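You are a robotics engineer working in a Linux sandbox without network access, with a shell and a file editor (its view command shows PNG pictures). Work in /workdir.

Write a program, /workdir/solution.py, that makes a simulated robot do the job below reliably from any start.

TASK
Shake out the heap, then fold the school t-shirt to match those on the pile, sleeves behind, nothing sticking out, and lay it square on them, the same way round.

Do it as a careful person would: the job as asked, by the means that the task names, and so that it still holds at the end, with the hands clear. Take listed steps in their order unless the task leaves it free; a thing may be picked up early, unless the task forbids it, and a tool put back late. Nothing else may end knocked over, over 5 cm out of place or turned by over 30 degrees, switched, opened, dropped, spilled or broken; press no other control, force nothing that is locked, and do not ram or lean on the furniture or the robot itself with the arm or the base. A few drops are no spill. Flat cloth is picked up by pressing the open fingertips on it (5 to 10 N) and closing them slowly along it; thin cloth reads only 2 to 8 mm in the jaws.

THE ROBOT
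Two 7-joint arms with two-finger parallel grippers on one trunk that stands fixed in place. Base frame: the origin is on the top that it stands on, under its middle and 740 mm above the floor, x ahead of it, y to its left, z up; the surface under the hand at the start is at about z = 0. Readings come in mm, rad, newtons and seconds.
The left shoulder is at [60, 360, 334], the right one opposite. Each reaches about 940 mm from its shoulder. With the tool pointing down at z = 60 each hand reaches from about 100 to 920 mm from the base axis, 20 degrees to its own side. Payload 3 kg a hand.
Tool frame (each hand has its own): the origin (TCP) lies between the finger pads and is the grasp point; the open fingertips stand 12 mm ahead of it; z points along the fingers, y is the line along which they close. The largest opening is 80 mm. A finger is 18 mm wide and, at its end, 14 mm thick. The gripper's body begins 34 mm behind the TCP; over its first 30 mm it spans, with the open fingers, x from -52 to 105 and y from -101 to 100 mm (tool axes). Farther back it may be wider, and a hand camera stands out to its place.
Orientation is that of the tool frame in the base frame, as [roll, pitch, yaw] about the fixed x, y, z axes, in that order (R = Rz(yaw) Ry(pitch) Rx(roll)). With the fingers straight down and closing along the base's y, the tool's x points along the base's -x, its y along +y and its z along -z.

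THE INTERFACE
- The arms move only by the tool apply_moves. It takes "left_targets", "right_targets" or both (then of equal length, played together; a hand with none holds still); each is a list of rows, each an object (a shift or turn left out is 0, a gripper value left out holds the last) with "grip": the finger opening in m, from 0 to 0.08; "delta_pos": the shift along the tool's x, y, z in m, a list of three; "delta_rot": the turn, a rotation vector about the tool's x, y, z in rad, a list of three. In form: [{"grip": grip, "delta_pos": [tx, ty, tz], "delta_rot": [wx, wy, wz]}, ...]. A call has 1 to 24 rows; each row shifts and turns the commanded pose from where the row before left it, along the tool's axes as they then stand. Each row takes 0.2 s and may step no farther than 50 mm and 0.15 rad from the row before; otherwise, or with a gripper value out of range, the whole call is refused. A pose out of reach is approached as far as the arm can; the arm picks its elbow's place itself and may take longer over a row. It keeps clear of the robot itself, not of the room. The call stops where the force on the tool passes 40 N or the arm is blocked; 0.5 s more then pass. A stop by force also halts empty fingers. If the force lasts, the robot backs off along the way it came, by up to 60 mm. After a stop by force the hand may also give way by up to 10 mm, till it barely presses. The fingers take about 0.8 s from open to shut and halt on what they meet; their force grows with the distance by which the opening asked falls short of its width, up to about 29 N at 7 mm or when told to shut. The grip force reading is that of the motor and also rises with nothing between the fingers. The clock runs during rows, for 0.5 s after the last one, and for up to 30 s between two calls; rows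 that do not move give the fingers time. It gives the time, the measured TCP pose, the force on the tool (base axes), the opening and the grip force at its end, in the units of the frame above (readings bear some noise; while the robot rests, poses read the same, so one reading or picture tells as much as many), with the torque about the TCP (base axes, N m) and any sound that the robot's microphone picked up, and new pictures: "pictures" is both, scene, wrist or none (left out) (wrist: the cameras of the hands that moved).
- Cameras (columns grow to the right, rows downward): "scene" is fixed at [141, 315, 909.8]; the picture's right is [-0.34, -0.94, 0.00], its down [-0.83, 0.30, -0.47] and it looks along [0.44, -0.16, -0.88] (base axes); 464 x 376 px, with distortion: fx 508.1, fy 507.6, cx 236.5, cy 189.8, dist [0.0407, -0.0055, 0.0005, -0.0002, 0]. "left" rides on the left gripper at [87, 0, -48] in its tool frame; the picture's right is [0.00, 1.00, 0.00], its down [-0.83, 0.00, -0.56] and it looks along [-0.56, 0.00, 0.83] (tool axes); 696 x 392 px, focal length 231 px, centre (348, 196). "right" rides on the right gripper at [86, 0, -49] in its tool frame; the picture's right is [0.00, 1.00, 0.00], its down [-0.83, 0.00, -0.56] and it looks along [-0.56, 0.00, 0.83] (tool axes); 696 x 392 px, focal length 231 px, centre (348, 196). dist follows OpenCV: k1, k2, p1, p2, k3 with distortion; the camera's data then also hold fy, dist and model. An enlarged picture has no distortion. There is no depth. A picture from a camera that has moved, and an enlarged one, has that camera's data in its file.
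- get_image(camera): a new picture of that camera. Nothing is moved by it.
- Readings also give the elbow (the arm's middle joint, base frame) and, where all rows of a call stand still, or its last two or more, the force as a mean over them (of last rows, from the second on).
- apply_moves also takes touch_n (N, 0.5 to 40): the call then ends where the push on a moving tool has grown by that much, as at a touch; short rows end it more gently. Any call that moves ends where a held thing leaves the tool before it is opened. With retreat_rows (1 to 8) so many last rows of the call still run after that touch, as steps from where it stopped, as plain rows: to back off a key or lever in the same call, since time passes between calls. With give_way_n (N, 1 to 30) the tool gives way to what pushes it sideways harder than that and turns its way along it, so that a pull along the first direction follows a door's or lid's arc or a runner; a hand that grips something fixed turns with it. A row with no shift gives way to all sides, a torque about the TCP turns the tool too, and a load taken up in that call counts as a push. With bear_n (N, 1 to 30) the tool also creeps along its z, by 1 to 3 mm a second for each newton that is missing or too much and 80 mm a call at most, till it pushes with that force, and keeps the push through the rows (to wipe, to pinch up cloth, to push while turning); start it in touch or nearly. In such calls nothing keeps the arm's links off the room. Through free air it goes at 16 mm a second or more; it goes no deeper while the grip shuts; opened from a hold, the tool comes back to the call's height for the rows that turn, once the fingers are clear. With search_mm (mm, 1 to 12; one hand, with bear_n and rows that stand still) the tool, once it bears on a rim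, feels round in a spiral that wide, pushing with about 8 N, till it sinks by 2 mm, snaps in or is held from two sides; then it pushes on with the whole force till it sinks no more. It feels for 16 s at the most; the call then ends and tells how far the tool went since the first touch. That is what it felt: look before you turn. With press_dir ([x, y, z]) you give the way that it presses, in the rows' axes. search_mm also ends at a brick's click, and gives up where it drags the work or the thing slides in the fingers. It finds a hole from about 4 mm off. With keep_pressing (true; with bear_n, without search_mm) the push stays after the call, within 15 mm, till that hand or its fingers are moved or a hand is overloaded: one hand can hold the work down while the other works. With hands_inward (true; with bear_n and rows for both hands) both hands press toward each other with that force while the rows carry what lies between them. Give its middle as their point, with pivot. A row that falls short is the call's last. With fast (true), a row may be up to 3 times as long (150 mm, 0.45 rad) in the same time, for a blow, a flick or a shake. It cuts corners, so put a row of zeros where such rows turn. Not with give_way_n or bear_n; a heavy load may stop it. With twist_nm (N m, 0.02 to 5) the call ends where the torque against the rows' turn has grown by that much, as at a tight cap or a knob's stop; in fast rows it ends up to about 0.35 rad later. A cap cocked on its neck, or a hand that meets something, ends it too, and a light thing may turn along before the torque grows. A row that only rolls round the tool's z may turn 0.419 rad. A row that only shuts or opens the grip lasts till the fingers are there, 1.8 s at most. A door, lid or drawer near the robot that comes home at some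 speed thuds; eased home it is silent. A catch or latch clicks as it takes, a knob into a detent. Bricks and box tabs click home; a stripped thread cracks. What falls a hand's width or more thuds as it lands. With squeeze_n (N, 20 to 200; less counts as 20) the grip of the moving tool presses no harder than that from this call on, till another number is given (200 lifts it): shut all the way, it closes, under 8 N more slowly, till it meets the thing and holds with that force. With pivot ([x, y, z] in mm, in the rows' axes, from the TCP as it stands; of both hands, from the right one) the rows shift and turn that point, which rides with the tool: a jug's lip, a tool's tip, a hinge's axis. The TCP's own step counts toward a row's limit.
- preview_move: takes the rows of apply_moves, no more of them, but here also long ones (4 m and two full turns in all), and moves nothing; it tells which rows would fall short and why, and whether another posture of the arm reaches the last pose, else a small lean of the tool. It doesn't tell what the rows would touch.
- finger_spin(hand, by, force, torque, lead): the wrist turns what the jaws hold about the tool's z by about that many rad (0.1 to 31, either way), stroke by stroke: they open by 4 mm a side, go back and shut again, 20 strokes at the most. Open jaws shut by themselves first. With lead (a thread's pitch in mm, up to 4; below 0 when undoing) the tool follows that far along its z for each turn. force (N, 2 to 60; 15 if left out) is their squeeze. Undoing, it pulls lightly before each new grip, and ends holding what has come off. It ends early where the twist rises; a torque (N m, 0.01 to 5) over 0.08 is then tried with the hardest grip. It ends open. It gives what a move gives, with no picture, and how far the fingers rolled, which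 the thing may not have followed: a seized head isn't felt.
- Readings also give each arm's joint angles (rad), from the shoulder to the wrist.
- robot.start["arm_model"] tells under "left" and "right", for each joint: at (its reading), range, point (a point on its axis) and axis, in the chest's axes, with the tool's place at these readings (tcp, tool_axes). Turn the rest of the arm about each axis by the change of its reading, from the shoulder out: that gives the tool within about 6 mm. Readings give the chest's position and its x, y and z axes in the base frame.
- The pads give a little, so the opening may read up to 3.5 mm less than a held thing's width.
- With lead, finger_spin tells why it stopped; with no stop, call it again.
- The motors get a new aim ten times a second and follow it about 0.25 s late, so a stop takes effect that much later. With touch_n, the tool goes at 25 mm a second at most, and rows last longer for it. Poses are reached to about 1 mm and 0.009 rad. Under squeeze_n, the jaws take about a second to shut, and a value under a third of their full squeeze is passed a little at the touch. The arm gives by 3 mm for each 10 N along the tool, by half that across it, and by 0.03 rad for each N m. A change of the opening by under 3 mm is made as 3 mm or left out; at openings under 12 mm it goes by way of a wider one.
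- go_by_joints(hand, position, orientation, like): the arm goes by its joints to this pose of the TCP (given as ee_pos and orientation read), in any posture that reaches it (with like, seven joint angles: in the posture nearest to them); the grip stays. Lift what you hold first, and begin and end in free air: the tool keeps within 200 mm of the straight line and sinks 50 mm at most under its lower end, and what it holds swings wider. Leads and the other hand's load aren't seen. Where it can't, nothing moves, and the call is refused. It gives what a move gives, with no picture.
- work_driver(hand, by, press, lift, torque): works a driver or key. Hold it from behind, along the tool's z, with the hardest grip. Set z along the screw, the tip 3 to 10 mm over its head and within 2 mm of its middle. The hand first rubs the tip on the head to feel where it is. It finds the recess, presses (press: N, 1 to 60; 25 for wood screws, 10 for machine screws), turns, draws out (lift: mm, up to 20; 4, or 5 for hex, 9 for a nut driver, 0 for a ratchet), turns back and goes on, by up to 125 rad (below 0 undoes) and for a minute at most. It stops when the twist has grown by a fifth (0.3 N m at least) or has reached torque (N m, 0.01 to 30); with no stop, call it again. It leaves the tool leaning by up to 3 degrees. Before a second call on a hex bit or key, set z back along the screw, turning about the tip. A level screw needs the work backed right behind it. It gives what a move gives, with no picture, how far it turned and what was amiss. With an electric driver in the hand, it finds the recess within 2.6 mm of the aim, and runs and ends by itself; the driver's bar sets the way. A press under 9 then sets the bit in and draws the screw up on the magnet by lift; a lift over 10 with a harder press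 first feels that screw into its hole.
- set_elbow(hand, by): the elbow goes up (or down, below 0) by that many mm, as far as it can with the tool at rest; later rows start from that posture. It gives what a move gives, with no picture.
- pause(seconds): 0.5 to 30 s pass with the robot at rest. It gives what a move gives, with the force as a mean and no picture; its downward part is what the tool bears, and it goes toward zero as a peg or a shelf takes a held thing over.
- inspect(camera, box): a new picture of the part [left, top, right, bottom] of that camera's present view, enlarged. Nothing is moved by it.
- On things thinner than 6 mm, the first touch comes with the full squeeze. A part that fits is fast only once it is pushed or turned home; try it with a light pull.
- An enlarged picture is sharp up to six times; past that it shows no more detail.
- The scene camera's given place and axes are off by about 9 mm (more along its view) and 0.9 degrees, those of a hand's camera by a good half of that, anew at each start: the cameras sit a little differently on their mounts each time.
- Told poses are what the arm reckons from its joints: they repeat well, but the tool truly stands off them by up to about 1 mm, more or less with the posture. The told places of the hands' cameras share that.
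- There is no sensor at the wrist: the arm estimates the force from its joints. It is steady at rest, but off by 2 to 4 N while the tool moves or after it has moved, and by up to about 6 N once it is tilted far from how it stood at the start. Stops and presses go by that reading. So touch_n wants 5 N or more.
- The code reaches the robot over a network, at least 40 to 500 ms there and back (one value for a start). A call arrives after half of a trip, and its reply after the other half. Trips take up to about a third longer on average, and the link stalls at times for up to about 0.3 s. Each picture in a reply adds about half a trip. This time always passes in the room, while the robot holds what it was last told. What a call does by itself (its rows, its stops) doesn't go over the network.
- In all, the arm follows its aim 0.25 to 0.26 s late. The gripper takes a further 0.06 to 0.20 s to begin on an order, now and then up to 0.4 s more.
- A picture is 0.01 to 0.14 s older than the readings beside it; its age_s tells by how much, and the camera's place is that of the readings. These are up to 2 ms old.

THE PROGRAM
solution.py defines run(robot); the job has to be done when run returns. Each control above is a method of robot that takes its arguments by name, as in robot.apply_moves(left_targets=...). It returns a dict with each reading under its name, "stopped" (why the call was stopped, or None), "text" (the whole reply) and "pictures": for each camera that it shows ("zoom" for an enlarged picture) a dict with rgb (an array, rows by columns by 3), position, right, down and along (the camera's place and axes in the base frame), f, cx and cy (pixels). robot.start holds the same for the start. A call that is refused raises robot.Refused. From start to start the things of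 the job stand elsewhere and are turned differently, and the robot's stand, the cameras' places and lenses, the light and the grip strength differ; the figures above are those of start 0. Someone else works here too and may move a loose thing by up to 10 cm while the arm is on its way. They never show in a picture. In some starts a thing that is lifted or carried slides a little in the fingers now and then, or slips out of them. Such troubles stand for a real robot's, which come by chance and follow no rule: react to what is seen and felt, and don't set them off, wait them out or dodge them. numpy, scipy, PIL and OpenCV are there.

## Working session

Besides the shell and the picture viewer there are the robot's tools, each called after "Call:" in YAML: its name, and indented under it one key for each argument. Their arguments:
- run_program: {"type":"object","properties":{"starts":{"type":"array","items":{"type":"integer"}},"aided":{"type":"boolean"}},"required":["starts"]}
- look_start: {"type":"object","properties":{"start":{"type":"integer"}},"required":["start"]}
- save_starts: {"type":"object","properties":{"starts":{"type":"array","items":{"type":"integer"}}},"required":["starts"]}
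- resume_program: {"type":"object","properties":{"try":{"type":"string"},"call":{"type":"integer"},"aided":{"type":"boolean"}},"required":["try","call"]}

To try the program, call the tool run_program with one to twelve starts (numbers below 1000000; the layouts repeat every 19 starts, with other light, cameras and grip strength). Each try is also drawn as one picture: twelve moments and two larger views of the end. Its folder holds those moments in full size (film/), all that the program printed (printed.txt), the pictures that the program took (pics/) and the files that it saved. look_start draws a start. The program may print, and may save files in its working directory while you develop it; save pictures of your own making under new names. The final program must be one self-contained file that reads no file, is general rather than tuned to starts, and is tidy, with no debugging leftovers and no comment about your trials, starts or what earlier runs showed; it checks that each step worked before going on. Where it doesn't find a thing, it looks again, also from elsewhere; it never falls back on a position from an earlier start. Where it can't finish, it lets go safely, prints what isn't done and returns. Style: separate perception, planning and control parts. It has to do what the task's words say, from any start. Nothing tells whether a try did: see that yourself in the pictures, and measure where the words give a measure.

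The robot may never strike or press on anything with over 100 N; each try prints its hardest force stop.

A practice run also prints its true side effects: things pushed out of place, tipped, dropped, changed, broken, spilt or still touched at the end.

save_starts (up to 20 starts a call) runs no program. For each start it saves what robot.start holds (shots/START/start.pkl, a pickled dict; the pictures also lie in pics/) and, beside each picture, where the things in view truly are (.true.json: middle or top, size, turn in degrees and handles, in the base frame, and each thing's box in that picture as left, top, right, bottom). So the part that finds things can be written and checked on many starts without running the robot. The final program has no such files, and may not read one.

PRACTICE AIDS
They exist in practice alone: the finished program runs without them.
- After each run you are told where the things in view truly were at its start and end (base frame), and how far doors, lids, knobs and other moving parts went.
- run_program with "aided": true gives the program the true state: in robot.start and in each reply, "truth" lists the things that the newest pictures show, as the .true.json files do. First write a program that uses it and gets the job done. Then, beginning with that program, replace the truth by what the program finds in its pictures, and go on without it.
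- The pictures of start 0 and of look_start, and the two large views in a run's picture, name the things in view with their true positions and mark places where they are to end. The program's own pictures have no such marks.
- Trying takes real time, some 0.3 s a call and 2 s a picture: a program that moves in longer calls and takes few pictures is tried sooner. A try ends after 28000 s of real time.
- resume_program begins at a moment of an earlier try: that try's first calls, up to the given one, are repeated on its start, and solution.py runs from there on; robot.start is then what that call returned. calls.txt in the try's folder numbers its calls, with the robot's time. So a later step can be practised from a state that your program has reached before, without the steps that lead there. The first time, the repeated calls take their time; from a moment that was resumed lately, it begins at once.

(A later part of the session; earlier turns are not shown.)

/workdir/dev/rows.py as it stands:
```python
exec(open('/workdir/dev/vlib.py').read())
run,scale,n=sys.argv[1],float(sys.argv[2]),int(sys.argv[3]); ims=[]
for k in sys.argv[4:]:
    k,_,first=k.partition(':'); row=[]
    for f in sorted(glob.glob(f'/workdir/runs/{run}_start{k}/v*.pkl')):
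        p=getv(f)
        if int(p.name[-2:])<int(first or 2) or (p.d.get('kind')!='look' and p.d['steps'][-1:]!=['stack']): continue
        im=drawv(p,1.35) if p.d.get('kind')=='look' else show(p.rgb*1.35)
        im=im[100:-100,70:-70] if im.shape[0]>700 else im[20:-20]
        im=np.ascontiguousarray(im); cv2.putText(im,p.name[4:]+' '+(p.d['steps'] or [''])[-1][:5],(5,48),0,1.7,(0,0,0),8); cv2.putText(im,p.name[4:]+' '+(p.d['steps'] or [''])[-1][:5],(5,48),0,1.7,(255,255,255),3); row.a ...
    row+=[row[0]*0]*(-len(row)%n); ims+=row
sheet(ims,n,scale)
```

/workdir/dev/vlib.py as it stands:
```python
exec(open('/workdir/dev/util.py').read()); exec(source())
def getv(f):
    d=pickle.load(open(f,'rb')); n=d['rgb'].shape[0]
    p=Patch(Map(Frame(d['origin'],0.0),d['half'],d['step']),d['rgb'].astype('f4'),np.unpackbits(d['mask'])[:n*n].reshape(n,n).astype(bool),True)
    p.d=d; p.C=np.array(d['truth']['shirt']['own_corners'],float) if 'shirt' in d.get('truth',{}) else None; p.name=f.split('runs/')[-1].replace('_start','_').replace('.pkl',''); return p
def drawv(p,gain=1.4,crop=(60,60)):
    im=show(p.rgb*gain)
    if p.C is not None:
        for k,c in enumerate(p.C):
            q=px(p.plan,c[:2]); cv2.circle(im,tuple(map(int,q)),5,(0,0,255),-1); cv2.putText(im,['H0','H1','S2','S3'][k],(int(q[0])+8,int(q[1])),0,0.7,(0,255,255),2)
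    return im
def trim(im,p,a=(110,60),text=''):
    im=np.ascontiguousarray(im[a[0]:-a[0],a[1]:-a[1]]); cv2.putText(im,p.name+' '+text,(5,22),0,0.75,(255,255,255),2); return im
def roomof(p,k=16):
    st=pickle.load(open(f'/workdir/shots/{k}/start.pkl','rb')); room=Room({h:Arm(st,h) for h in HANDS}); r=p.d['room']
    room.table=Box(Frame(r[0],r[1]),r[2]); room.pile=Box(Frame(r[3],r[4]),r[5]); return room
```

Call:
run_program:
  starts: [0,2,3,5,6,8,9,12,14,16,17,18]
  aided: true

```text
start 0: the program ran to its end; ended at 312 s after 121 calls; force stops 0; side effects: none; picture: runs/052_start0/film.png
truly, at the start (base frame, mm): blue school t-shirt middle [548.0, 330.0, 32.0], its own corners (two of the hem, then the upper outer ends) [[473.0, 358.0, 1.0], [543.0, 336.0, 1.0], [553.0, 220.0, 1.0], [528.0, 423.0, 1.0]], the middle of its top edge [615.0, 276.0, 5.0], 21% lying open; dial middle [800.0, -140.0, 208.0], turned to 0.0 degrees (shut 0.0, open 355.0); kitchen timer middle [800.0, -140.0, 177.0], turned 0.0 degrees; empty can middle [970.0, -100.0, 219.0], turned 0.0 degrees
truly, at the end (base frame, mm): blue school t-shirt middle [452.0, -4.0, 5.0], its own corners (two of the hem, then the upper outer ends) [[547.0, -263.0, 7.0], [406.0, -83.0, 1.0], [569.0, 211.0, 5.0], [248.0, -98.0, 8.0]], the middle of its top edge [340.0, 138.0, 2.0], 72% lying open; folded school t-shirt middle [316.0, -461.0, 39.0], turned -98.0 degrees; laundry board middle [314.0, -458.0, 4.0], turned -100.0 degrees
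truly, parts that move: dial turns from 0 (shut) to 355 (open) degrees: 0 at the start, 0 to 0 on the way, 0 at the end; gadget drawer slides from 0 (shut) to 390 (open) mm: 0 at the start, 0 to 0 on the way, 0 at the end
Looking again: no way to lift the shirt onto the pile
Not done: the shirt is not folded and on the pile

start 2: the program ran to its end; ended at 290 s after 130 calls; force stops 0; side effects: none; picture: runs/052_start2/film.png
truly, at the start (base frame, mm): blue school t-shirt middle [411.0, 501.0, 32.0], its own corners (two of the hem, then the upper outer ends) [[340.0, 465.0, 1.0], [403.0, 501.0, 1.0], [496.0, 430.0, 1.0], [330.0, 549.0, 1.0]], the middle of its top edge [497.0, 514.0, 5.0], 20% lying open; dial middle [750.0, 10.0, 208.0], turned to 0.0 degrees (shut 0.0, open 355.0); kitchen timer middle [750.0, 10.0, 177.0], turned 0.0 degrees; empty can middle [920.0, 50.0, 219.0], turned 0.0 degrees; kitchen scale middle [780.0, -250.0, 169.0], turned 0.0 degrees; kitchen scale tare button middle [835.0, -336.0, 179.0], slid to -0.0 (shut 0.0, open 2.0); gadget drawer middle [910.0, -95.0, -4.0], slid to 0.0 (shut 0.0, open 390.0)
truly, at the end (base frame, mm): blue school t-shirt middle [449.0, -25.0, 20.0], its own corners (two of the hem, then the upper outer ends) [[404.0, 49.0, 7.0], [431.0, 73.0, 2.0], [509.0, 90.0, 5.0], [435.0, -119.0, 13.0]], the middle of its top edge [477.0, 48.0, 42.0], 24% lying open
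truly, parts that move: dial turns from 0 (shut) to 355 (open) degrees: 0 at the start, 0 to 0 on the way, 0 at the end; kitchen scale tare button slides from 0 (shut) to 2 (open) mm: -0 at the start, -0 to -0 on the way, -0 at the end; gadget drawer slides from 0 (shut) to 390 (open) mm: 0 at the start, 0 to 0 on the way, 0 at the end
Looking again: no way to lift the shirt onto the pile
Not done: the shirt is not folded and on the pile

start 3: the program ran to its end; ended at 305 s after 140 calls; force stops 0; side effects: none; picture: runs/052_start3/film.png
truly, at the start (base frame, mm): blue school t-shirt middle [470.0, 476.0, 32.0], its own corners (two of the hem, then the upper outer ends) [[391.0, 471.0, 1.0], [463.0, 480.0, 1.0], [521.0, 379.0, 1.0], [414.0, 552.0, 1.0]], the middle of its top edge [554.0, 455.0, 5.0], 21% lying open; dial middle [750.0, 10.0, 208.0], turned to 0.0 degrees (shut 0.0, open 355.0); kitchen timer middle [750.0, 10.0, 177.0], turned 0.0 degrees; empty can middle [920.0, 50.0, 219.0], turned 0.0 degrees
truly, at the end (base frame, mm): blue school t-shirt middle [422.0, 92.0, 15.0], its own corners (two of the hem, then the upper outer ends) [[468.0, -131.0, 11.0], [526.0, 29.0, 2.0], [455.0, 311.0, 14.0], [422.0, 109.0, 11.0]], the middle of its top edge [440.0, 210.0, 1.0], 39% lying open
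truly, parts that move: dial turns from 0 (shut) to 355 (open) degrees: 0 at the start, 0 to 0 on the way, 0 at the end; gadget drawer slides from 0 (shut) to 390 (open) mm: 0 at the start, 0 to 0 on the way, 0 at the end; tub drawer slides from 0 (shut) to 390 (open) mm: 0 at the start, 0 to 0 on the way, 0 at the end; kitchen scale tare button slides from 0 (shut) to 2 (open) mm: -0 at the start, -0 to -0 on the way, -0 at the end
Looking again: no way to lift the shirt onto the pile
Not done: the shirt is not folded and on the pile

start 5: the program ran to its end; ended at 366 s after 137 calls; force stops 0; side effects: none; picture: runs/052_start5/film.png
truly, at the start (base frame, mm): blue school t-shirt middle [471.0, 402.0, 32.0], its own corners (two of the hem, then the upper outer ends) [[399.0, 368.0, 1.0], [463.0, 402.0, 1.0], [553.0, 328.0, 1.0], [391.0, 453.0, 1.0]], the middle of its top edge [557.0, 412.0, 5.0], 20% lying open; dial middle [800.0, -90.0, 208.0], turned to 0.0 degrees (shut 0.0, open 355.0); kitchen timer middle [800.0, -90.0, 177.0], turned 0.0 degrees; empty can middle [970.0, -50.0, 219.0], turned 0.0 degrees
truly, at the end (base frame, mm): blue school t-shirt middle [331.0, -354.0, 62.0], its own corners (two of the hem, then the upper outer ends) [[435.0, -337.0, 61.0], [340.0, -259.0, 13.0], [262.0, -390.0, 68.0], [337.0, -370.0, 55.0]], the middle of its top edge [426.0, -408.0, 51.0], 28% lying open; folded school t-shirt middle [342.0, -382.0, 39.0], turned -94.0 degrees
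truly, parts that move: dial turns from 0 (shut) to 355 (open) degrees: 0 at the start, 0 to 0 on the way, 0 at the end; gadget drawer slides from 0 (shut) to 390 (open) mm: 0 at the start, 0 to 0 on the way, 0 at the end
Not done: width, print off centre

start 6: the program ran to its end; ended at 324 s after 145 calls; force stops 0; side effects: none; picture: runs/052_start6/film.png
truly, at the start (base frame, mm): blue school t-shirt middle [551.0, 421.0, 32.0], its own corners (two of the hem, then the upper outer ends) [[474.0, 437.0, 1.0], [546.0, 426.0, 1.0], [574.0, 313.0, 1.0], [518.0, 509.0, 1.0]], the middle of its top edge [627.0, 378.0, 5.0], 21% lying open; dial middle [800.0, -90.0, 208.0], turned to 0.0 degrees (shut 0.0, open 355.0); kitchen timer middle [800.0, -90.0, 177.0], turned 0.0 degrees
truly, at the end (base frame, mm): blue school t-shirt middle [331.0, -377.0, 70.0], its own corners (two of the hem, then the upper outer ends) [[433.0, -339.0, 61.0], [312.0, -267.0, 5.0], [330.0, -495.0, 49.0], [304.0, -338.0, 106.0]], the middle of its top edge [439.0, -373.0, 51.0], 25% lying open; folded school t-shirt middle [353.0, -395.0, 39.0], turned -77.0 degrees
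truly, parts that move: dial turns from 0 (shut) to 355 (open) degrees: 0 at the start, 0 to 0 on the way, 0 at the end; kitchen scale tare button slides from 0 (shut) to 2 (open) mm: -0 at the start, -0 to -0 on the way, -0 at the end; gadget drawer slides from 0 (shut) to 390 (open) mm: 0 at the start, 0 to 0 on the way, 0 at the end
Not done: width

start 8: the program ran to its end; ended at 292 s after 126 calls; force stops 0; side effects: none; picture: runs/052_start8/film.png
truly, at the start (base frame, mm): blue school t-shirt middle [502.0, 271.0, 32.0], its own corners (two of the hem, then the upper outer ends) [[423.0, 277.0, 1.0], [496.0, 275.0, 1.0], [538.0, 166.0, 1.0], [459.0, 354.0, 1.0]], the middle of its top edge [582.0, 237.0, 5.0], 21% lying open; dial middle [750.0, -190.0, 208.0], turned to 0.0 degrees (shut 0.0, open 355.0); kitchen timer middle [750.0, -190.0, 177.0], turned 0.0 degrees; empty can middle [920.0, -150.0, 219.0], turned 0.0 degrees
truly, at the end (base frame, mm): blue school t-shirt middle [417.0, -116.0, 17.0], its own corners (two of the hem, then the upper outer ends) [[375.0, -56.0, 37.0], [391.0, 8.0, 2.0], [444.0, 48.0, 11.0], [393.0, -110.0, 5.0]], the middle of its top edge [457.0, -52.0, 33.0], 29% lying open; folded school t-shirt middle [306.0, -486.0, 39.0], turned -64.0 degrees; folded school t-shirt middle [303.0, -486.0, 18.0], turned -67.0 degrees; laundry board middle [302.0, -485.0, 4.0], turned -65.0 degrees
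truly, parts that move: dial turns from 0 (shut) to 355 (open) degrees: 0 at the start, 0 to 0 on the way, 0 at the end; gadget drawer slides from 0 (shut) to 390 (open) mm: 0 at the start, 0 to 0 on the way, 0 at the end; tub drawer slides from 0 (shut) to 390 (open) mm: 0 at the start, 0 to 0 on the way, 0 at the end
Looking again: no way to lift the shirt onto the pile
Not done: the shirt is not folded and on the pile

start 9: the program ran to its end; ended at 287 s after 120 calls; force stops 0; side effects: none; picture: runs/052_start9/film.png
truly, at the start (base frame, mm): blue school t-shirt middle [543.0, 378.0, 32.0], its own corners (two of the hem, then the upper outer ends) [[465.0, 365.0, 1.0], [536.0, 381.0, 1.0], [603.0, 286.0, 1.0], [480.0, 449.0, 1.0]], the middle of its top edge [629.0, 365.0, 5.0], 21% lying open; dial middle [800.0, -90.0, 208.0], turned to 0.0 degrees (shut 0.0, open 355.0); kitchen timer middle [800.0, -90.0, 177.0], turned 0.0 degrees; empty can middle [970.0, -50.0, 219.0], turned 0.0 degrees
truly, at the end (base frame, mm): blue school t-shirt middle [462.0, 84.0, 11.0], its own corners (two of the hem, then the upper outer ends) [[444.0, -204.0, 18.0], [452.0, 16.0, 2.0], [502.0, 222.0, 1.0], [449.0, 147.0, 12.0]], the middle of its top edge [387.0, 241.0, 11.0], 40% lying open; folded school t-shirt middle [337.0, -366.0, 39.0], turned -91.0 degrees
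truly, parts that move: dial turns from 0 (shut) to 355 (open) degrees: 0 at the start, 0 to 0 on the way, 0 at the end
Looking again: no cloth between the fingers
Looking again: no cloth between the fingers
Not done: the shirt is not folded and on the pile

start 12: the program ran to its end; ended at 300 s after 144 calls; force stops 0; side effects: none; picture: runs/052_start12/film.png
truly, at the start (base frame, mm): blue school t-shirt middle [495.0, 309.0, 32.0], its own corners (two of the hem, then the upper outer ends) [[416.0, 304.0, 1.0], [488.0, 313.0, 1.0], [545.0, 211.0, 1.0], [439.0, 386.0, 1.0]], the middle of its top edge [579.0, 288.0, 5.0], 20% lying open; dial middle [750.0, -190.0, 208.0], turned to 0.0 degrees (shut 0.0, open 355.0)
truly, at the end (base frame, mm): blue school t-shirt middle [240.0, -479.0, 62.0], its own corners (two of the hem, then the upper outer ends) [[364.0, -461.0, 51.0], [303.0, -389.0, 11.0], [238.0, -584.0, 21.0], [231.0, -430.0, 73.0]], the middle of its top edge [272.0, -576.0, 57.0], 26% lying open; folded school t-shirt middle [302.0, -493.0, 39.0], turned -99.0 degrees; folded school t-shirt middle [301.0, -494.0, 18.0], turned -102.0 degrees; laundry board middle [300.0, -489.0, 4.0], turned -101.0 degrees
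truly, parts that move: dial turns from 0 (shut) to 355 (open) degrees: 0 at the start, 0 to 0 on the way, 0 at the end; gadget drawer slides from 0 (shut) to 390 (open) mm: 0 at the start, 0 to 0 on the way, 0 at the end; tub drawer slides from 0 (shut) to 390 (open) mm: 0 at the start, 0 to 0 on the way, 0 at the end
Beginning anew: the shirt is not folded
Looking again: no cloth between the fingers
Looking again: no cloth between the fingers
Looking again: the shirt lies out of reach
Looking again: the pile is covered
Not done: the shirt is not folded and on the pile

start 14: the program ran to its end; ended at 304 s after 127 calls; force stops 0; side effects: none; picture: runs/052_start14/film.png
truly, at the start (base frame, mm): blue school t-shirt middle [554.0, 362.0, 32.0], its own corners (two of the hem, then the upper outer ends) [[475.0, 361.0, 1.0], [548.0, 366.0, 1.0], [599.0, 261.0, 1.0], [503.0, 442.0, 1.0]], the middle of its top edge [637.0, 336.0, 5.0], 21% lying open; dial middle [800.0, -140.0, 208.0], turned to 0.0 degrees (shut 0.0, open 355.0); kitchen timer middle [800.0, -140.0, 177.0], turned 0.0 degrees
truly, at the end (base frame, mm): blue school t-shirt middle [418.0, -114.0, 18.0], its own corners (two of the hem, then the upper outer ends) [[287.0, -84.0, 24.0], [430.0, 6.0, 2.0], [480.0, 66.0, 13.0], [367.0, -154.0, 26.0]], the middle of its top edge [475.0, -51.0, 40.0], 30% lying open; folded school t-shirt middle [318.0, -439.0, 39.0], turned -119.0 degrees; folded school t-shirt middle [316.0, -430.0, 18.0], turned -122.0 degrees; laundry board middle [317.0, -435.0, 4.0], turned -120.0 degrees
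truly, parts that move: dial turns from 0 (shut) to 355 (open) degrees: 0 at the start, 0 to 0 on the way, 0 at the end; gadget drawer slides from 0 (shut) to 390 (open) mm: 0 at the start, 0 to 0 on the way, 0 at the end
Looking again: no way to lift the shirt onto the pile
Not done: the shirt is not folded and on the pile

start 16: the program ran to its end; ended at 340 s after 147 calls; force stops 0; side effects: none; picture: runs/052_start16/film.png
truly, at the start (base frame, mm): blue school t-shirt middle [557.0, 304.0, 32.0], its own corners (two of the hem, then the upper outer ends) [[479.0, 316.0, 1.0], [551.0, 309.0, 1.0], [585.0, 198.0, 1.0], [519.0, 391.0, 1.0]], the middle of its top edge [634.0, 265.0, 5.0], 21% lying open; dial middle [800.0, -140.0, 208.0], turned to 0.0 degrees (shut 0.0, open 355.0); kitchen timer middle [800.0, -140.0, 177.0], turned 0.0 degrees
truly, at the end (base frame, mm): blue school t-shirt middle [295.0, -465.0, 63.0], its own corners (two of the hem, then the upper outer ends) [[403.0, -452.0, 67.0], [397.0, -512.0, 61.0], [294.0, -510.0, 65.0], [248.0, -355.0, 38.0]], the middle of its top edge [408.0, -452.0, 73.0], 30% lying open; folded school t-shirt middle [315.0, -460.0, 39.0], turned -97.0 degrees; folded school t-shirt middle [313.0, -463.0, 18.0], turned -100.0 degrees; laundry board middle [312.0, -457.0, 4.0], turned -99.0 degrees
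truly, parts that move: dial turns from 0 (shut) to 355 (open) degrees: 0 at the start, 0 to 0 on the way, 0 at the end; gadget drawer slides from 0 (shut) to 390 (open) mm: 0 at the start, 0 to 0 on the way, 0 at the end
Done: the shirt lies folded on the pile.

start 17: the program ran to its end; ended at 306 s after 122 calls; force stops 0; side effects: none; picture: runs/052_start17/film.png
truly, at the start (base frame, mm): blue school t-shirt middle [490.0, 254.0, 32.0], its own corners (two of the hem, then the upper outer ends) [[416.0, 283.0, 1.0], [485.0, 260.0, 1.0], [493.0, 144.0, 1.0], [472.0, 347.0, 1.0]], the middle of its top edge [556.0, 198.0, 5.0], 20% lying open; dial middle [750.0, -190.0, 208.0], turned to 0.0 degrees (shut 0.0, open 355.0); kitchen timer middle [750.0, -190.0, 177.0], turned 0.0 degrees; empty can middle [920.0, -150.0, 219.0], turned 0.0 degrees
truly, at the end (base frame, mm): blue school t-shirt middle [437.0, -29.0, 13.0], its own corners (two of the hem, then the upper outer ends) [[547.0, -4.0, 16.0], [524.0, -80.0, 16.0], [455.0, -71.0, 10.0], [433.0, 21.0, 15.0]], the middle of its top edge [535.0, -56.0, 9.0], 27% lying open; folded school t-shirt middle [266.0, -524.0, 39.0], turned -97.0 degrees; folded school t-shirt middle [264.0, -526.0, 18.0], turned -100.0 degrees; laundry board middle [264.0, -520.0, 4.0], turned -99.0 degrees
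truly, parts that move: dial turns from 0 (shut) to 355 (open) degrees: 0 at the start, 0 to 0 on the way, 0 at the end; gadget drawer slides from 0 (shut) to 390 (open) mm: 0 at the start, 0 to 0 on the way, 0 at the end; tub drawer slides from 0 (shut) to 390 (open) mm: 0 at the start, 0 to 0 on the way, 0 at the end
Looking again: no way to lift the shirt onto the pile
Not done: the shirt is not folded and on the pile

start 18: the program ran to its end; ended at 297 s after 118 calls; force stops 0; side effects: none; picture: runs/052_start18/film.png
truly, at the start (base frame, mm): blue school t-shirt middle [538.0, 302.0, 32.0], its own corners (two of the hem, then the upper outer ends) [[458.0, 302.0, 1.0], [531.0, 306.0, 1.0], [582.0, 201.0, 1.0], [487.0, 382.0, 1.0]], the middle of its top edge [620.0, 275.0, 5.0], 21% lying open; dial middle [800.0, -140.0, 208.0], turned to 0.0 degrees (shut 0.0, open 355.0); kitchen timer middle [800.0, -140.0, 177.0], turned 0.0 degrees
truly, at the end (base frame, mm): blue school t-shirt middle [435.0, -107.0, 16.0], its own corners (two of the hem, then the upper outer ends) [[393.0, -25.0, 57.0], [371.0, 10.0, 2.0], [431.0, 35.0, 7.0], [424.0, -82.0, 41.0]], the middle of its top edge [510.0, -59.0, 13.0], 28% lying open; folded school t-shirt middle [315.0, -414.0, 39.0], turned -84.0 degrees; folded school t-shirt middle [315.0, -408.0, 18.0], turned -87.0 degrees
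truly, parts that move: dial turns from 0 (shut) to 355 (open) degrees: 0 at the start, 0 to 0 on the way, 0 at the end; gadget drawer slides from 0 (shut) to 390 (open) mm: 0 at the start, 0 to 0 on the way, 0 at the end
Looking again: a hand fell short of its way
Not done: the shirt is not folded and on the pile
```

```bash
cd /workdir; cp -r src tmp/src_052; grep -H "^GRIP" runs/052*/log.txt | sed 's/runs.052_//;s/.log.txt//' | tr '\n' ' '; python3 dev/rows.py 052 0.36 8 0:3 2:3 3:3 5:3 6:3 8:3; cp tmp/m.png tmp/m1.png; python3 dev/rows.py 052 0.36 8 9:3 12:3 14:3 16:3 17:3 18:3
```

```text
start0:GRIP 150.0 less 0 start12:GRIP 125.0 less 0 start14:GRIP 150.0 less 11 start16:GRIP 125.0 less 0 start17:GRIP 150.0 less 11 start18:GRIP 150.0 less 0 start2:GRIP 150.0 less 0 start3:GRIP 125.0 less 11 start5:GRIP 125.0 less 11 start6:GRIP 125.0 less 11 start8:GRIP 150.0 less 11 start9:GRIP 125.0 less 0 
```

View /workdir/tmp/m1.png

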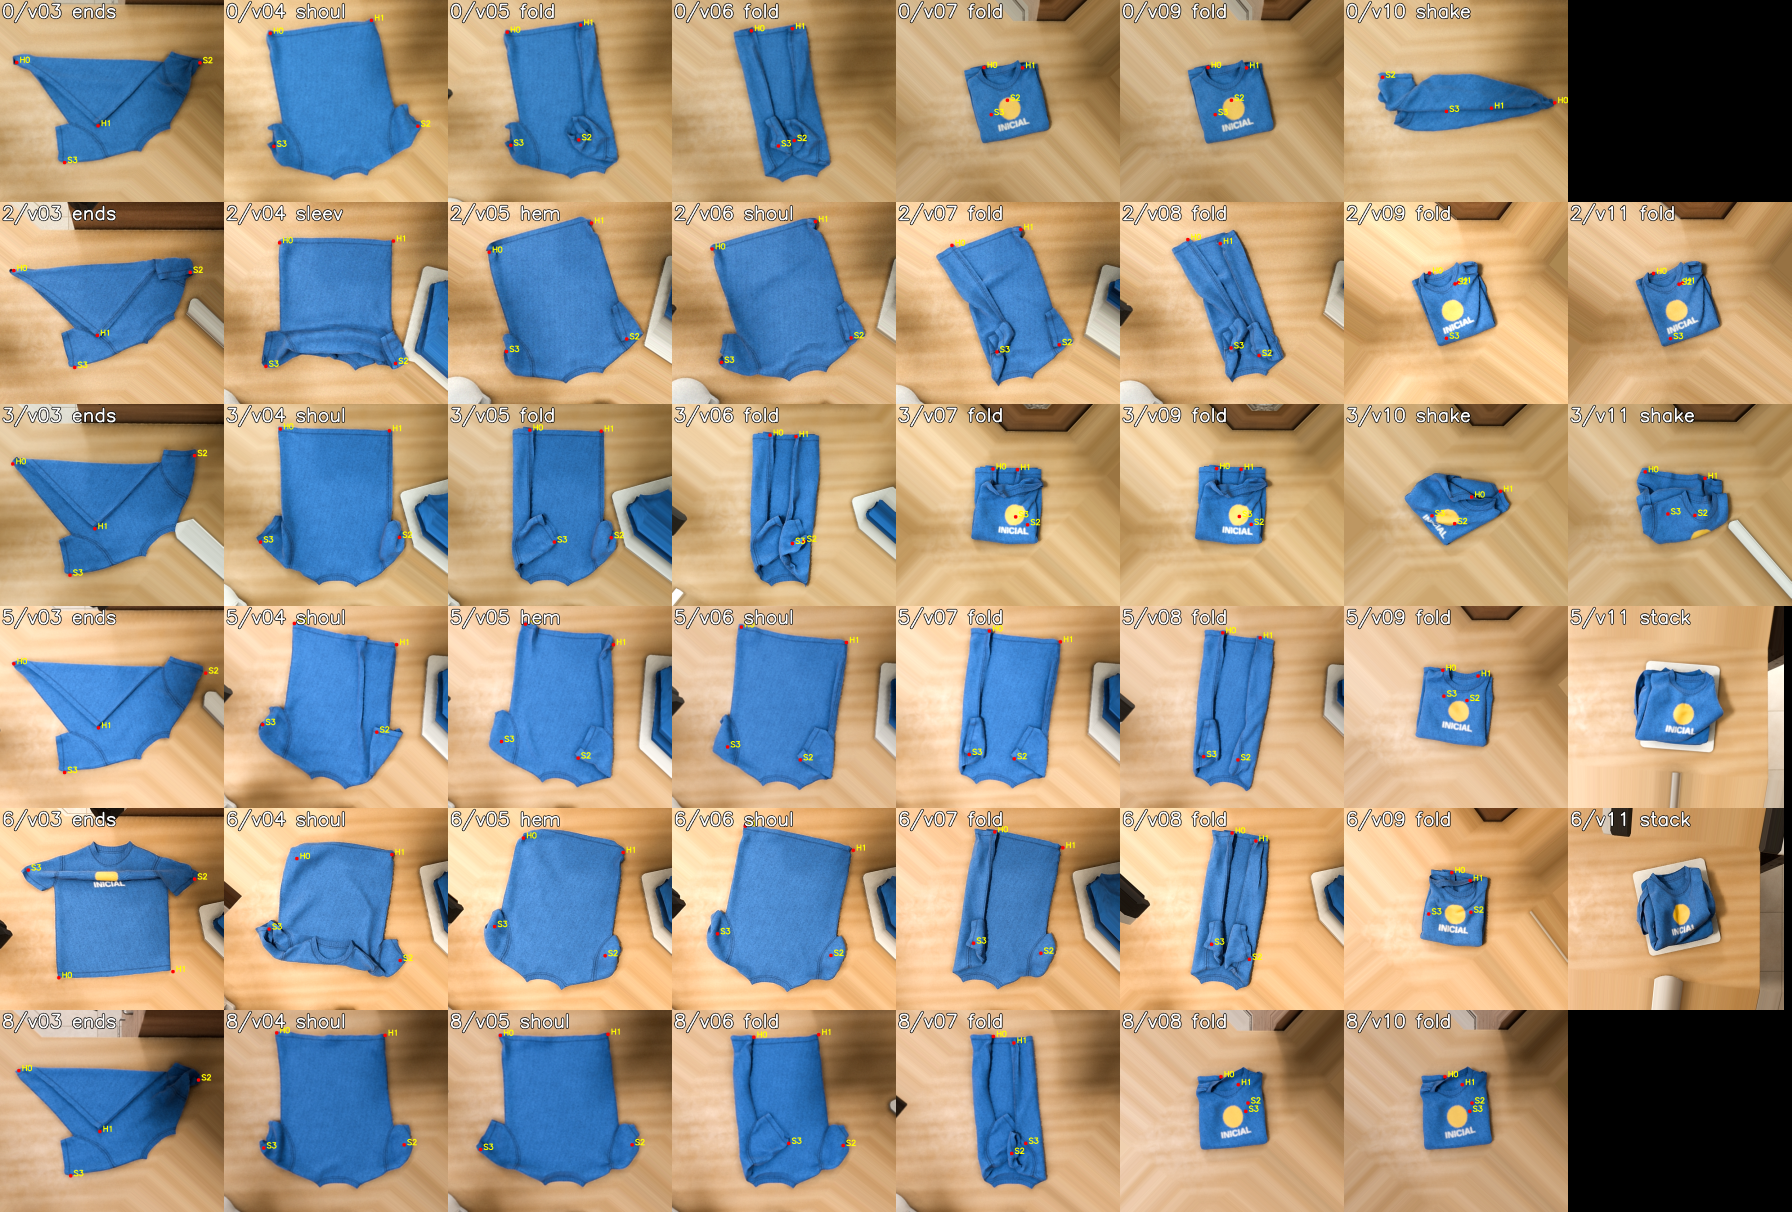

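View /workdir/tmp/m.png

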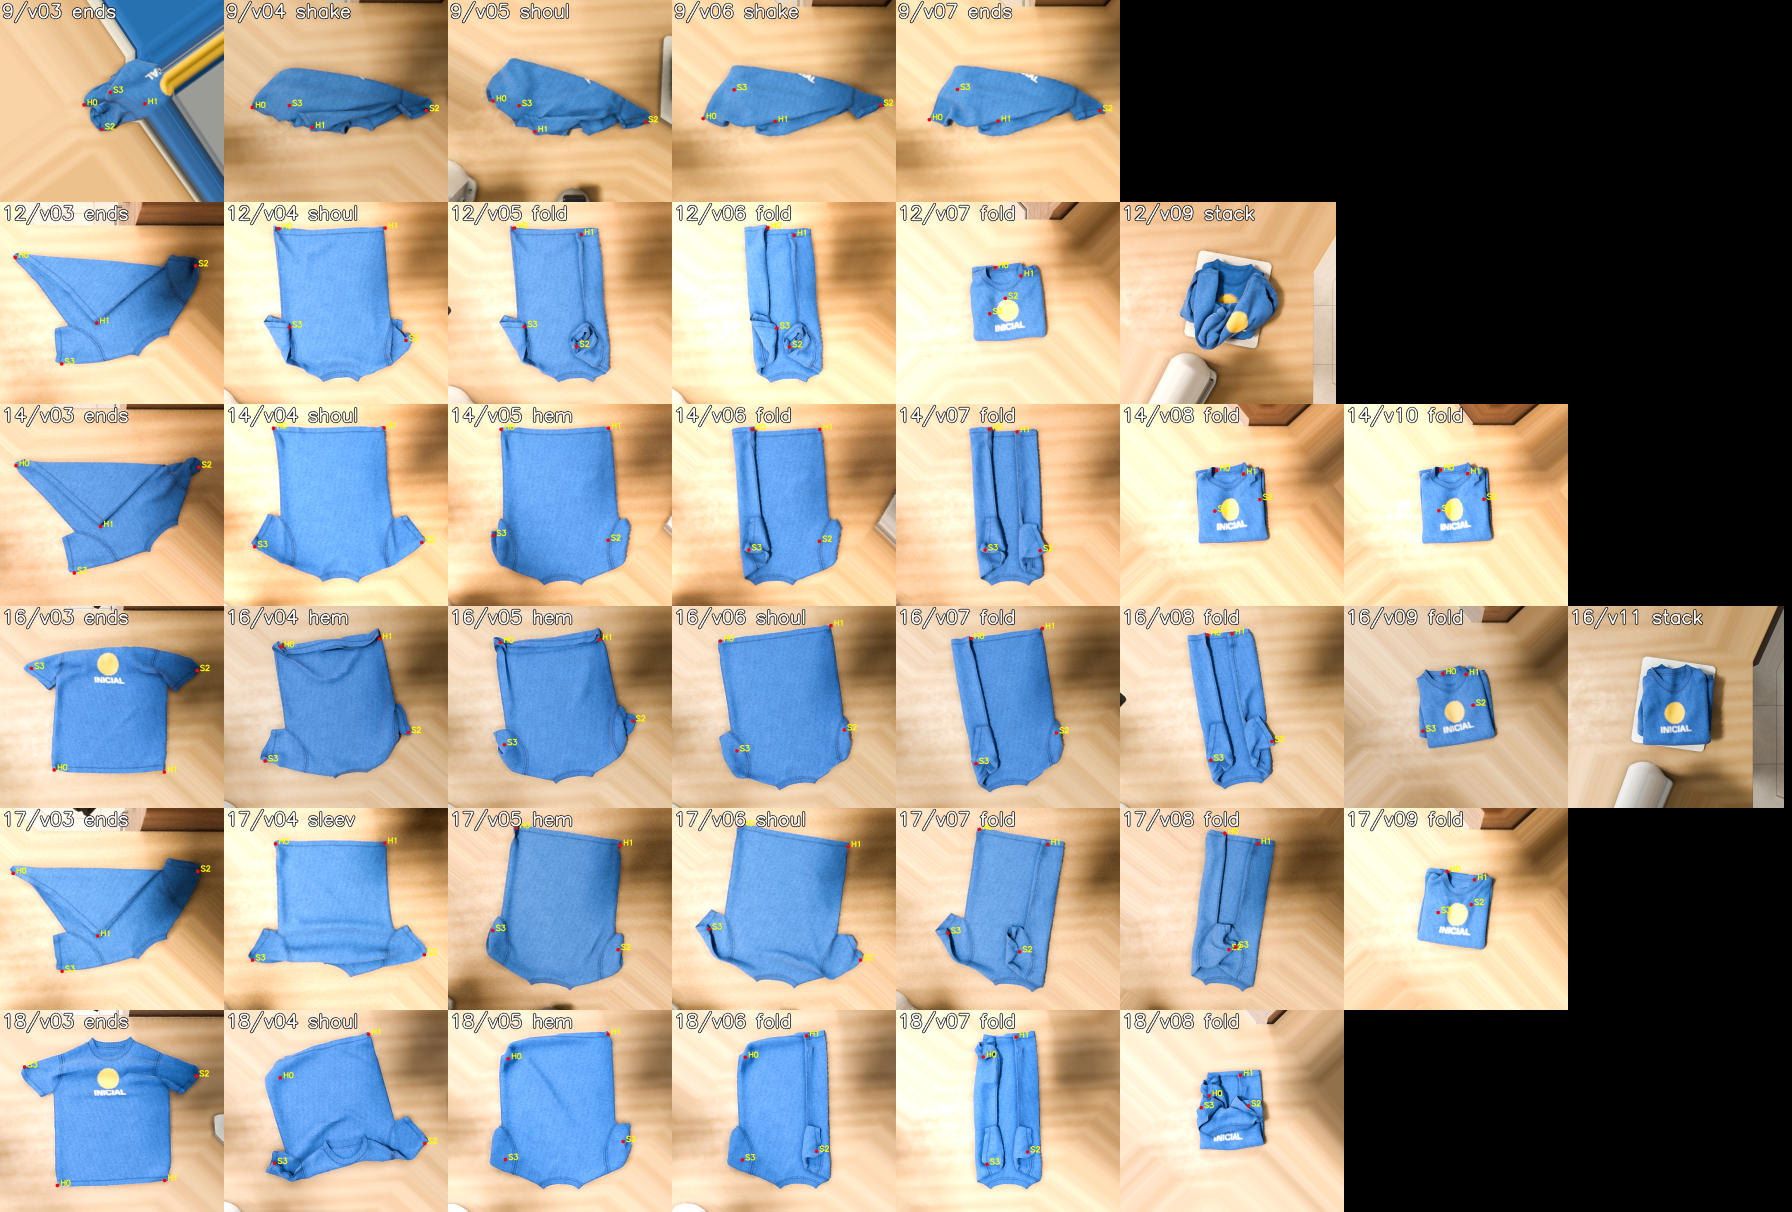

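```bash
cd /workdir; for k in 5 6 12 16; do echo == $k; grep -n "plan_lift" -A19 runs/052_start$k/log.txt | cut -c1-210 | head -22; done; for k in 5 6 12 16; do ls runs/052_start$k/pics | tail -8 | tr '\n' ' '; echo; done
```

```text
== 5
146:   plan_lift 0.0s (12, {'left': array([556.2,  55.7,  21. ,   4.6,   0. ,   0. ]), 'right': array([538.7, -98.9,  21. ,   1.5,   0. ,   0. ])}, np.float64(177.4030550168796))
147-#120 apply  t=327/1013 l:[577  54  95] F[1 0 0] w37.8 q r:[ 557 -102   96] F[ 0 -1  1] w37.8 q 
148-#121 apply  t=328/1016 l:[575  53  27] F[1 1 1] w37.8 q r:[ 558 -101   27] F[ 1 -1  1] w37.8 q 
149-#122 apply ['bear_n'] t=331/1037 l:[556  55  22] F[ 3 -1  6] w4.2 q r:[538 -99  23] F[ 1 -1  4] w3.3 q 
150-#123 apply  t=337/1072 l:[ 364 -302  270] F[ 3  1 -1] w4.2 q r:[ 359 -460  273] F[0 0 1] w2.9 q 
151-   plan_lay_on_pile 1.2s 9
152-    every row is in reach
153-   PREVIEW True {'left': [254.21, -295.85, 237.4, -1.63, -0.19, -0.07], 'right': [245.02, -452.82, 237.4, 1.51, 0.0, 0.0]}
154-#125 apply  t=341/1092 l:[ 255 -295  266] F[1 0 0] w4.2 q r:[ 244 -454  265] F[1 1 0] w2.9 q 
155-#126 pause ['seconds'] t=343/1100 
156-   HANGING H0[-90  49 268] H1[-23 129  24] S2[-87  -4  85] S3[-85  47 176] N[-75 -27 255] C[-70  29 136] top 279.0
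157-#129 apply  t=348/1127 l:[ 421 -306   88] F[ 2 -1  2] w4.2 q r:[ 411 -464   87] F[0 1 1] w2.9 q 
158-#130 apply  t=350/1136 l:[ 421 -306   88] F[ 3 -1  2] w30.1 q r:[ 411 -464   87] F[0 1 1] w29.9 q 
159-#131 apply  t=352/1145 l:[ 463 -308  174] F[ 1 -1 -1] w30.1 q r:[ 455 -465  174] F[1 0 2] w29.9 q 
160-#132 apply  t=359/1149 l:[392 585 406] F[1 0 0] w80.1 q r:[ 386 -389  427] F[0 2 1] w79.4 q 
161-#133 apply  t=361/1150 l:[353 606 418] F[ 0  0 -1] w80.1 q r:[ 381 -385  441] F[0 1 1] w79.4 q 
162-   ONPILE H0[90 49 61] H1[ -9 121  13] S2[-79 -14  68] S3[-6 10 55] N[ 85 -22  51] C[-13  26  62] top 94.0
163-LOOK v11 look_at_pile(62.0,) call 135 t=361 after ['stack'] area 43505
164-   shirt [[435.0, -337.0, 61.0], [340.0, -259.0, 13.0], [262.0, -390.0, 68.0], [337.0, -370.0, 55.0]] neck [426.0, -408.0, 51.0] open 0.28 top 94.0 c [331.0, -354.0, 62.0] [('top', [342.0, -382.0], None), (
165-   PACKET [ 341.8 -369.8] -3.6 [203.3 234.3] excess 11 disc [-18.5 -19.8] fill 0.91 ['width', 'print off centre']
== 6
148:   plan_lift 0.0s (7, {'left': array([554.3,  14.5,  21. ,   4.6,   0. ,   0. ]), 'right': array([ 538.7, -118.6,   21. ,    1.5,    0. ,    0. ])}, np.float64(179.39071837047203))
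149-#121 apply  t=281/890 l:[568  14  94] F[0 0 0] w33.8 q r:[ 558 -122   97] F[1 1 0] w34.6 q 
150-#122 apply  t=282/894 l:[571  12  27] F[ 0 -1  0] w33.8 q r:[ 555 -120   27] F[2 0 0] w34.6 q 
151-#123 apply ['bear_n'] t=284/911 l:[553  14  18] F[ 1 -1  4] w2.5 q r:[ 538 -118   23] F[2 0 5] w2.9 q 
152-#124 apply  t=285/917 l:[552  14  23] F[ 1 -1  1] w2.5 q 
153-#125 apply  t=286/926 l:[552  14  23] F[ 1 -1  1] w34.6 q 
154-#126 apply  t=287/935 l:[552  14  98] F[0 1 0] w34.6 q 
155-#127 apply  t=288/942 l:[564  13  28] F[1 0 0] w34.6 q 
156-#128 apply ['bear_n'] t=291/961 l:[547  15  19] F[ 3 -1  5] w2.5 q 
157-#129 apply  t=296/1003 l:[ 356 -327  272] F[ 1  1 -1] w2.2 q[ 0.5  1.   0.9  1.  -0.2  1.4 -0.1] r:[ 387 -456  275] F[ 0  0 -1] w2.9 q 
158-   plan_lay_on_pile 1.0s 9
159-    left hand would fall short: row 16 (row 16: the arm would meet the other arm; short by 13.0 mm and 0.017 rad; another posture of the arm reaches the last pose)
160-   PREVIEW False {'left': [247.18, -352.46, 239.39, -1.34, -0.59, -0.32], 'right': [277.43, -481.72, 239.39, 1.8, 0.0, 0.0]}
161-    left hand would fall short: row 13 (row 13: the arm would meet the other arm; short by 13.0 mm and 0.035 rad; another posture of the arm reaches the last pose)
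162-   PREVIEW False {'left': [247.18, -352.46, 239.39, -1.34, -0.39, -0.31], 'right': [277.43, -481.72, 239.39, 1.8, 0.0, 0.0]}
163-    every row is in reach
164-   PREVIEW True {'left': [247.18, -352.46, 239.39, -1.34, -0.59, -0.32], 'right': [277.43, -481.72, 239.39, 1.8, 0.13, 0.15]}
165-#133 apply  t=300/1023 l:[ 248 -353  268] F[ 0 -1 -1] w2.2 q[ 0.4  0.7  1.   1.8 -0.4  0.3  0. ] r:[ 277 -481  267] F[0 1 0] w2.9 q 
166-#134 pause ['seconds'] t=301/1030 
167-   HANGING H0[-55  54 245] H1[-37 133  22] S2[-51 -83  97] S3[-134   59  145] N[-83   4 265] C[-79  20 135] top 281.0
== 12
116:   plan_lift 0.0s (7, {'left': array([504.5, 108.3,  21. ,   4.8,   0. ,   0. ]), 'right': array([517.6, -46.7,  21. ,   1.7,   0. ,   0. ])}, np.float64(180.82968818551956))
117-#95 apply  t=221/654 l:[523 109  97] F[ 1  0 -2] w38.4 q r:[535 -46  96] F[0 0 0] w38.8 q 
118-#96 apply  t=223/659 l:[524 110  27] F[ 1  1 -1] w38.4 q r:[537 -45  27] F[1 0 0] w38.8 q 
119-#97 apply ['bear_n'] t=225/674 l:[504 108  17] F[2 1 6] w2.4 q r:[517 -46  20] F[ 3 -1  5] w2.4 q 
120-#98 apply  t=226/679 l:[503 108  20] F[ 0  0 -2] w2.4 q r:[516 -47  25] F[ 1 -1 -1] w2.4 q 
121-#99 apply  t=227/687 l:[502 108  21] F[ 1  1 -2] w38.4 q r:[516 -47  25] F[ 1 -1 -1] w38.4 q 
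122-#100 apply  t=228/697 l:[503 108  96] F[ 1  1 -1] w38.4 q r:[517 -48 100] F[ 1 -1  0] w38.4 q 
123-#101 apply  t=229/704 l:[516 109  27] F[ 0 -1 -1] w38.4 q r:[529 -45  27] F[ 0 -1  0] w38.4 q 
124-#102 apply ['bear_n'] t=232/743 l:[496 107  17] F[ 2 -1  3] w2.0 q r:[509 -46  20] F[2 0 4] w2.4 q 
125-#103 apply  t=237/808 l:[ 340 -356  275] F[0 0 0] w2.0 q r:[ 318 -510  273] F[1 0 0] w2.4 q 
126-#104 apply  t=238/815 l:[ 333 -416  275] F[ 0 -1  0] w2.0 q r:[ 306 -571  274] F[ 1  0 -1] w2.4 q 
127-   plan_lay_on_pile 0.8s 6
128-    every row is in reach
129-   PREVIEW True {'left': [220.38, -397.35, 240.83, -1.74, 0.22, -0.56], 'right': [194.61, -552.52, 240.83, 1.41, 0.0, 0.0]}
130-#106 apply  t=241/835 l:[ 221 -398  269] F[ 1  1 -1] w2.0 q r:[ 194 -551  269] F[ 0  0 -2] w2.4 q 
131-#107 pause ['seconds'] t=243/842 
132-   HANGING H0[-77  71 244] H1[-30 114  20] S2[ -81 -120  112] S3[-108   40   98] N[-53 -47 201] C[-91  -2 118] top 265.0
133-#110 apply  t=246/871 l:[ 389 -425   89] F[ 0  0 -2] w2.0 q r:[ 362 -581   88] F[1 0 0] w2.4 q 
134-#111 apply  t=247/879 l:[ 389 -425   88] F[ 0  0 -2] w30.0 q r:[ 362 -581   88] F[1 0 0] w30.4 q 
135-#112 apply  t=249/884 l:[ 430 -432  174] F[ 1  0 -1] w30.0 q r:[ 404 -587  175] F[ 2 -1 -1] w30.4 q[ 0.3 -0.2 -1.   2.7 -0.3  0.6 -1.8] 
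== 16
150:   plan_lift 0.0s (4, {'left': array([542.1, 115.1,  21. ,   4.8,   0. ,   0. ]), 'right': array([555.6, -46.4,  21. ,   1.7,   0. ,   0. ])}, np.float64(176.95645812012455))
151-#122 apply  t=292/920 l:[565 116  96] F[-2  0 -2] w46.9 q r:[579 -45  98] F[0 0 0] w46.6 q 
152-#123 apply  t=293/923 l:[566 117  27] F[-2  0 -1] w46.9 q r:[579 -44  27] F[-1 -1  1] w46.6 q 
153-#124 apply ['bear_n'] t=296/942 l:[542 115  18] F[1 0 5] w2.7 q r:[555 -46  19] F[0 0 3] w3.5 q 
154-#125 apply  t=297/954 l:[540 114  23] F[0 0 0] w2.7 q 
155-#126 apply  t=298/962 l:[540 114  23] F[0 0 0] w46.6 q 
156-#127 apply  t=300/971 l:[540 114  97] F[-1  1 -2] w46.6 q 
157-#128 apply  t=301/978 l:[555 116  27] F[0 0 0] w46.6 q 
158-#129 apply ['bear_n'] t=303/997 l:[532 114  16] F[1 2 6] w2.2 q 
159-#130 apply  t=310/1044 l:[ 350 -351  270] F[-1  0 -2] w2.2 q r:[ 333 -512  271] F[-1  0  0] w3.5 q 
160-#131 apply  t=311/1050 l:[ 344 -382  269] F[-1  1 -2] w2.2 q r:[ 325 -542  272] F[0 0 0] w3.5 q 
161-   plan_lay_on_pile 0.9s 9
162-    left hand would fall short: row 16 (row 16: the arm would meet the other arm; short by 14.0 mm and 0.035 rad; another posture of the arm reaches the last pose)
163-   PREVIEW False {'left': [228.17, -367.13, 236.96, -1.69, 0.21, -0.56], 'right': [207.83, -527.45, 236.96, 1.44, 0.0, 0.0]}
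164-    every row is in reach
165-   PREVIEW True {'left': [228.17, -367.13, 236.96, -1.69, 0.21, -0.56], 'right': [207.83, -527.45, 236.96, 1.44, 0.13, 0.15]}
166-#134 apply  t=315/1069 l:[ 229 -367  265] F[ 1  0 -1] w2.1 q r:[ 208 -527  264] F[0 0 0] w3.5 q 
167-#135 pause ['seconds'] t=317/1075 
168-   HANGING H0[-93  21 263] H1[-80 -36 256] S2[-93 -48 163] S3[-121   94   98] N[-105   21  272] C[-105   -7  162] top 285.0
169-#138 apply  t=321/1104 l:[ 394 -388   88] F[-1  0 -2] w2.1 q r:[ 374 -548   89] F[-2  0  0] w3.5 q[ 0.6  0.2 -1.1  2.8  0.6  0.4 -2.5] 
160_left.json 160_left.png 161_right.json 161_right.png 168_right.json 168_right.png 169_zoom.json 169_zoom.png 
167_left.json 167_left.png 168_right.json 168_right.png 175_right.json 175_right.png 176_zoom.json 176_zoom.png 
143_right.json 143_right.png 144_zoom.json 144_zoom.png 170_right.json 170_right.png 171_zoom.json 171_zoom.png 
168_left.json 168_left.png 169_right.json 169_right.png 177_right.json 177_right.png 178_zoom.json 178_zoom.png 
```

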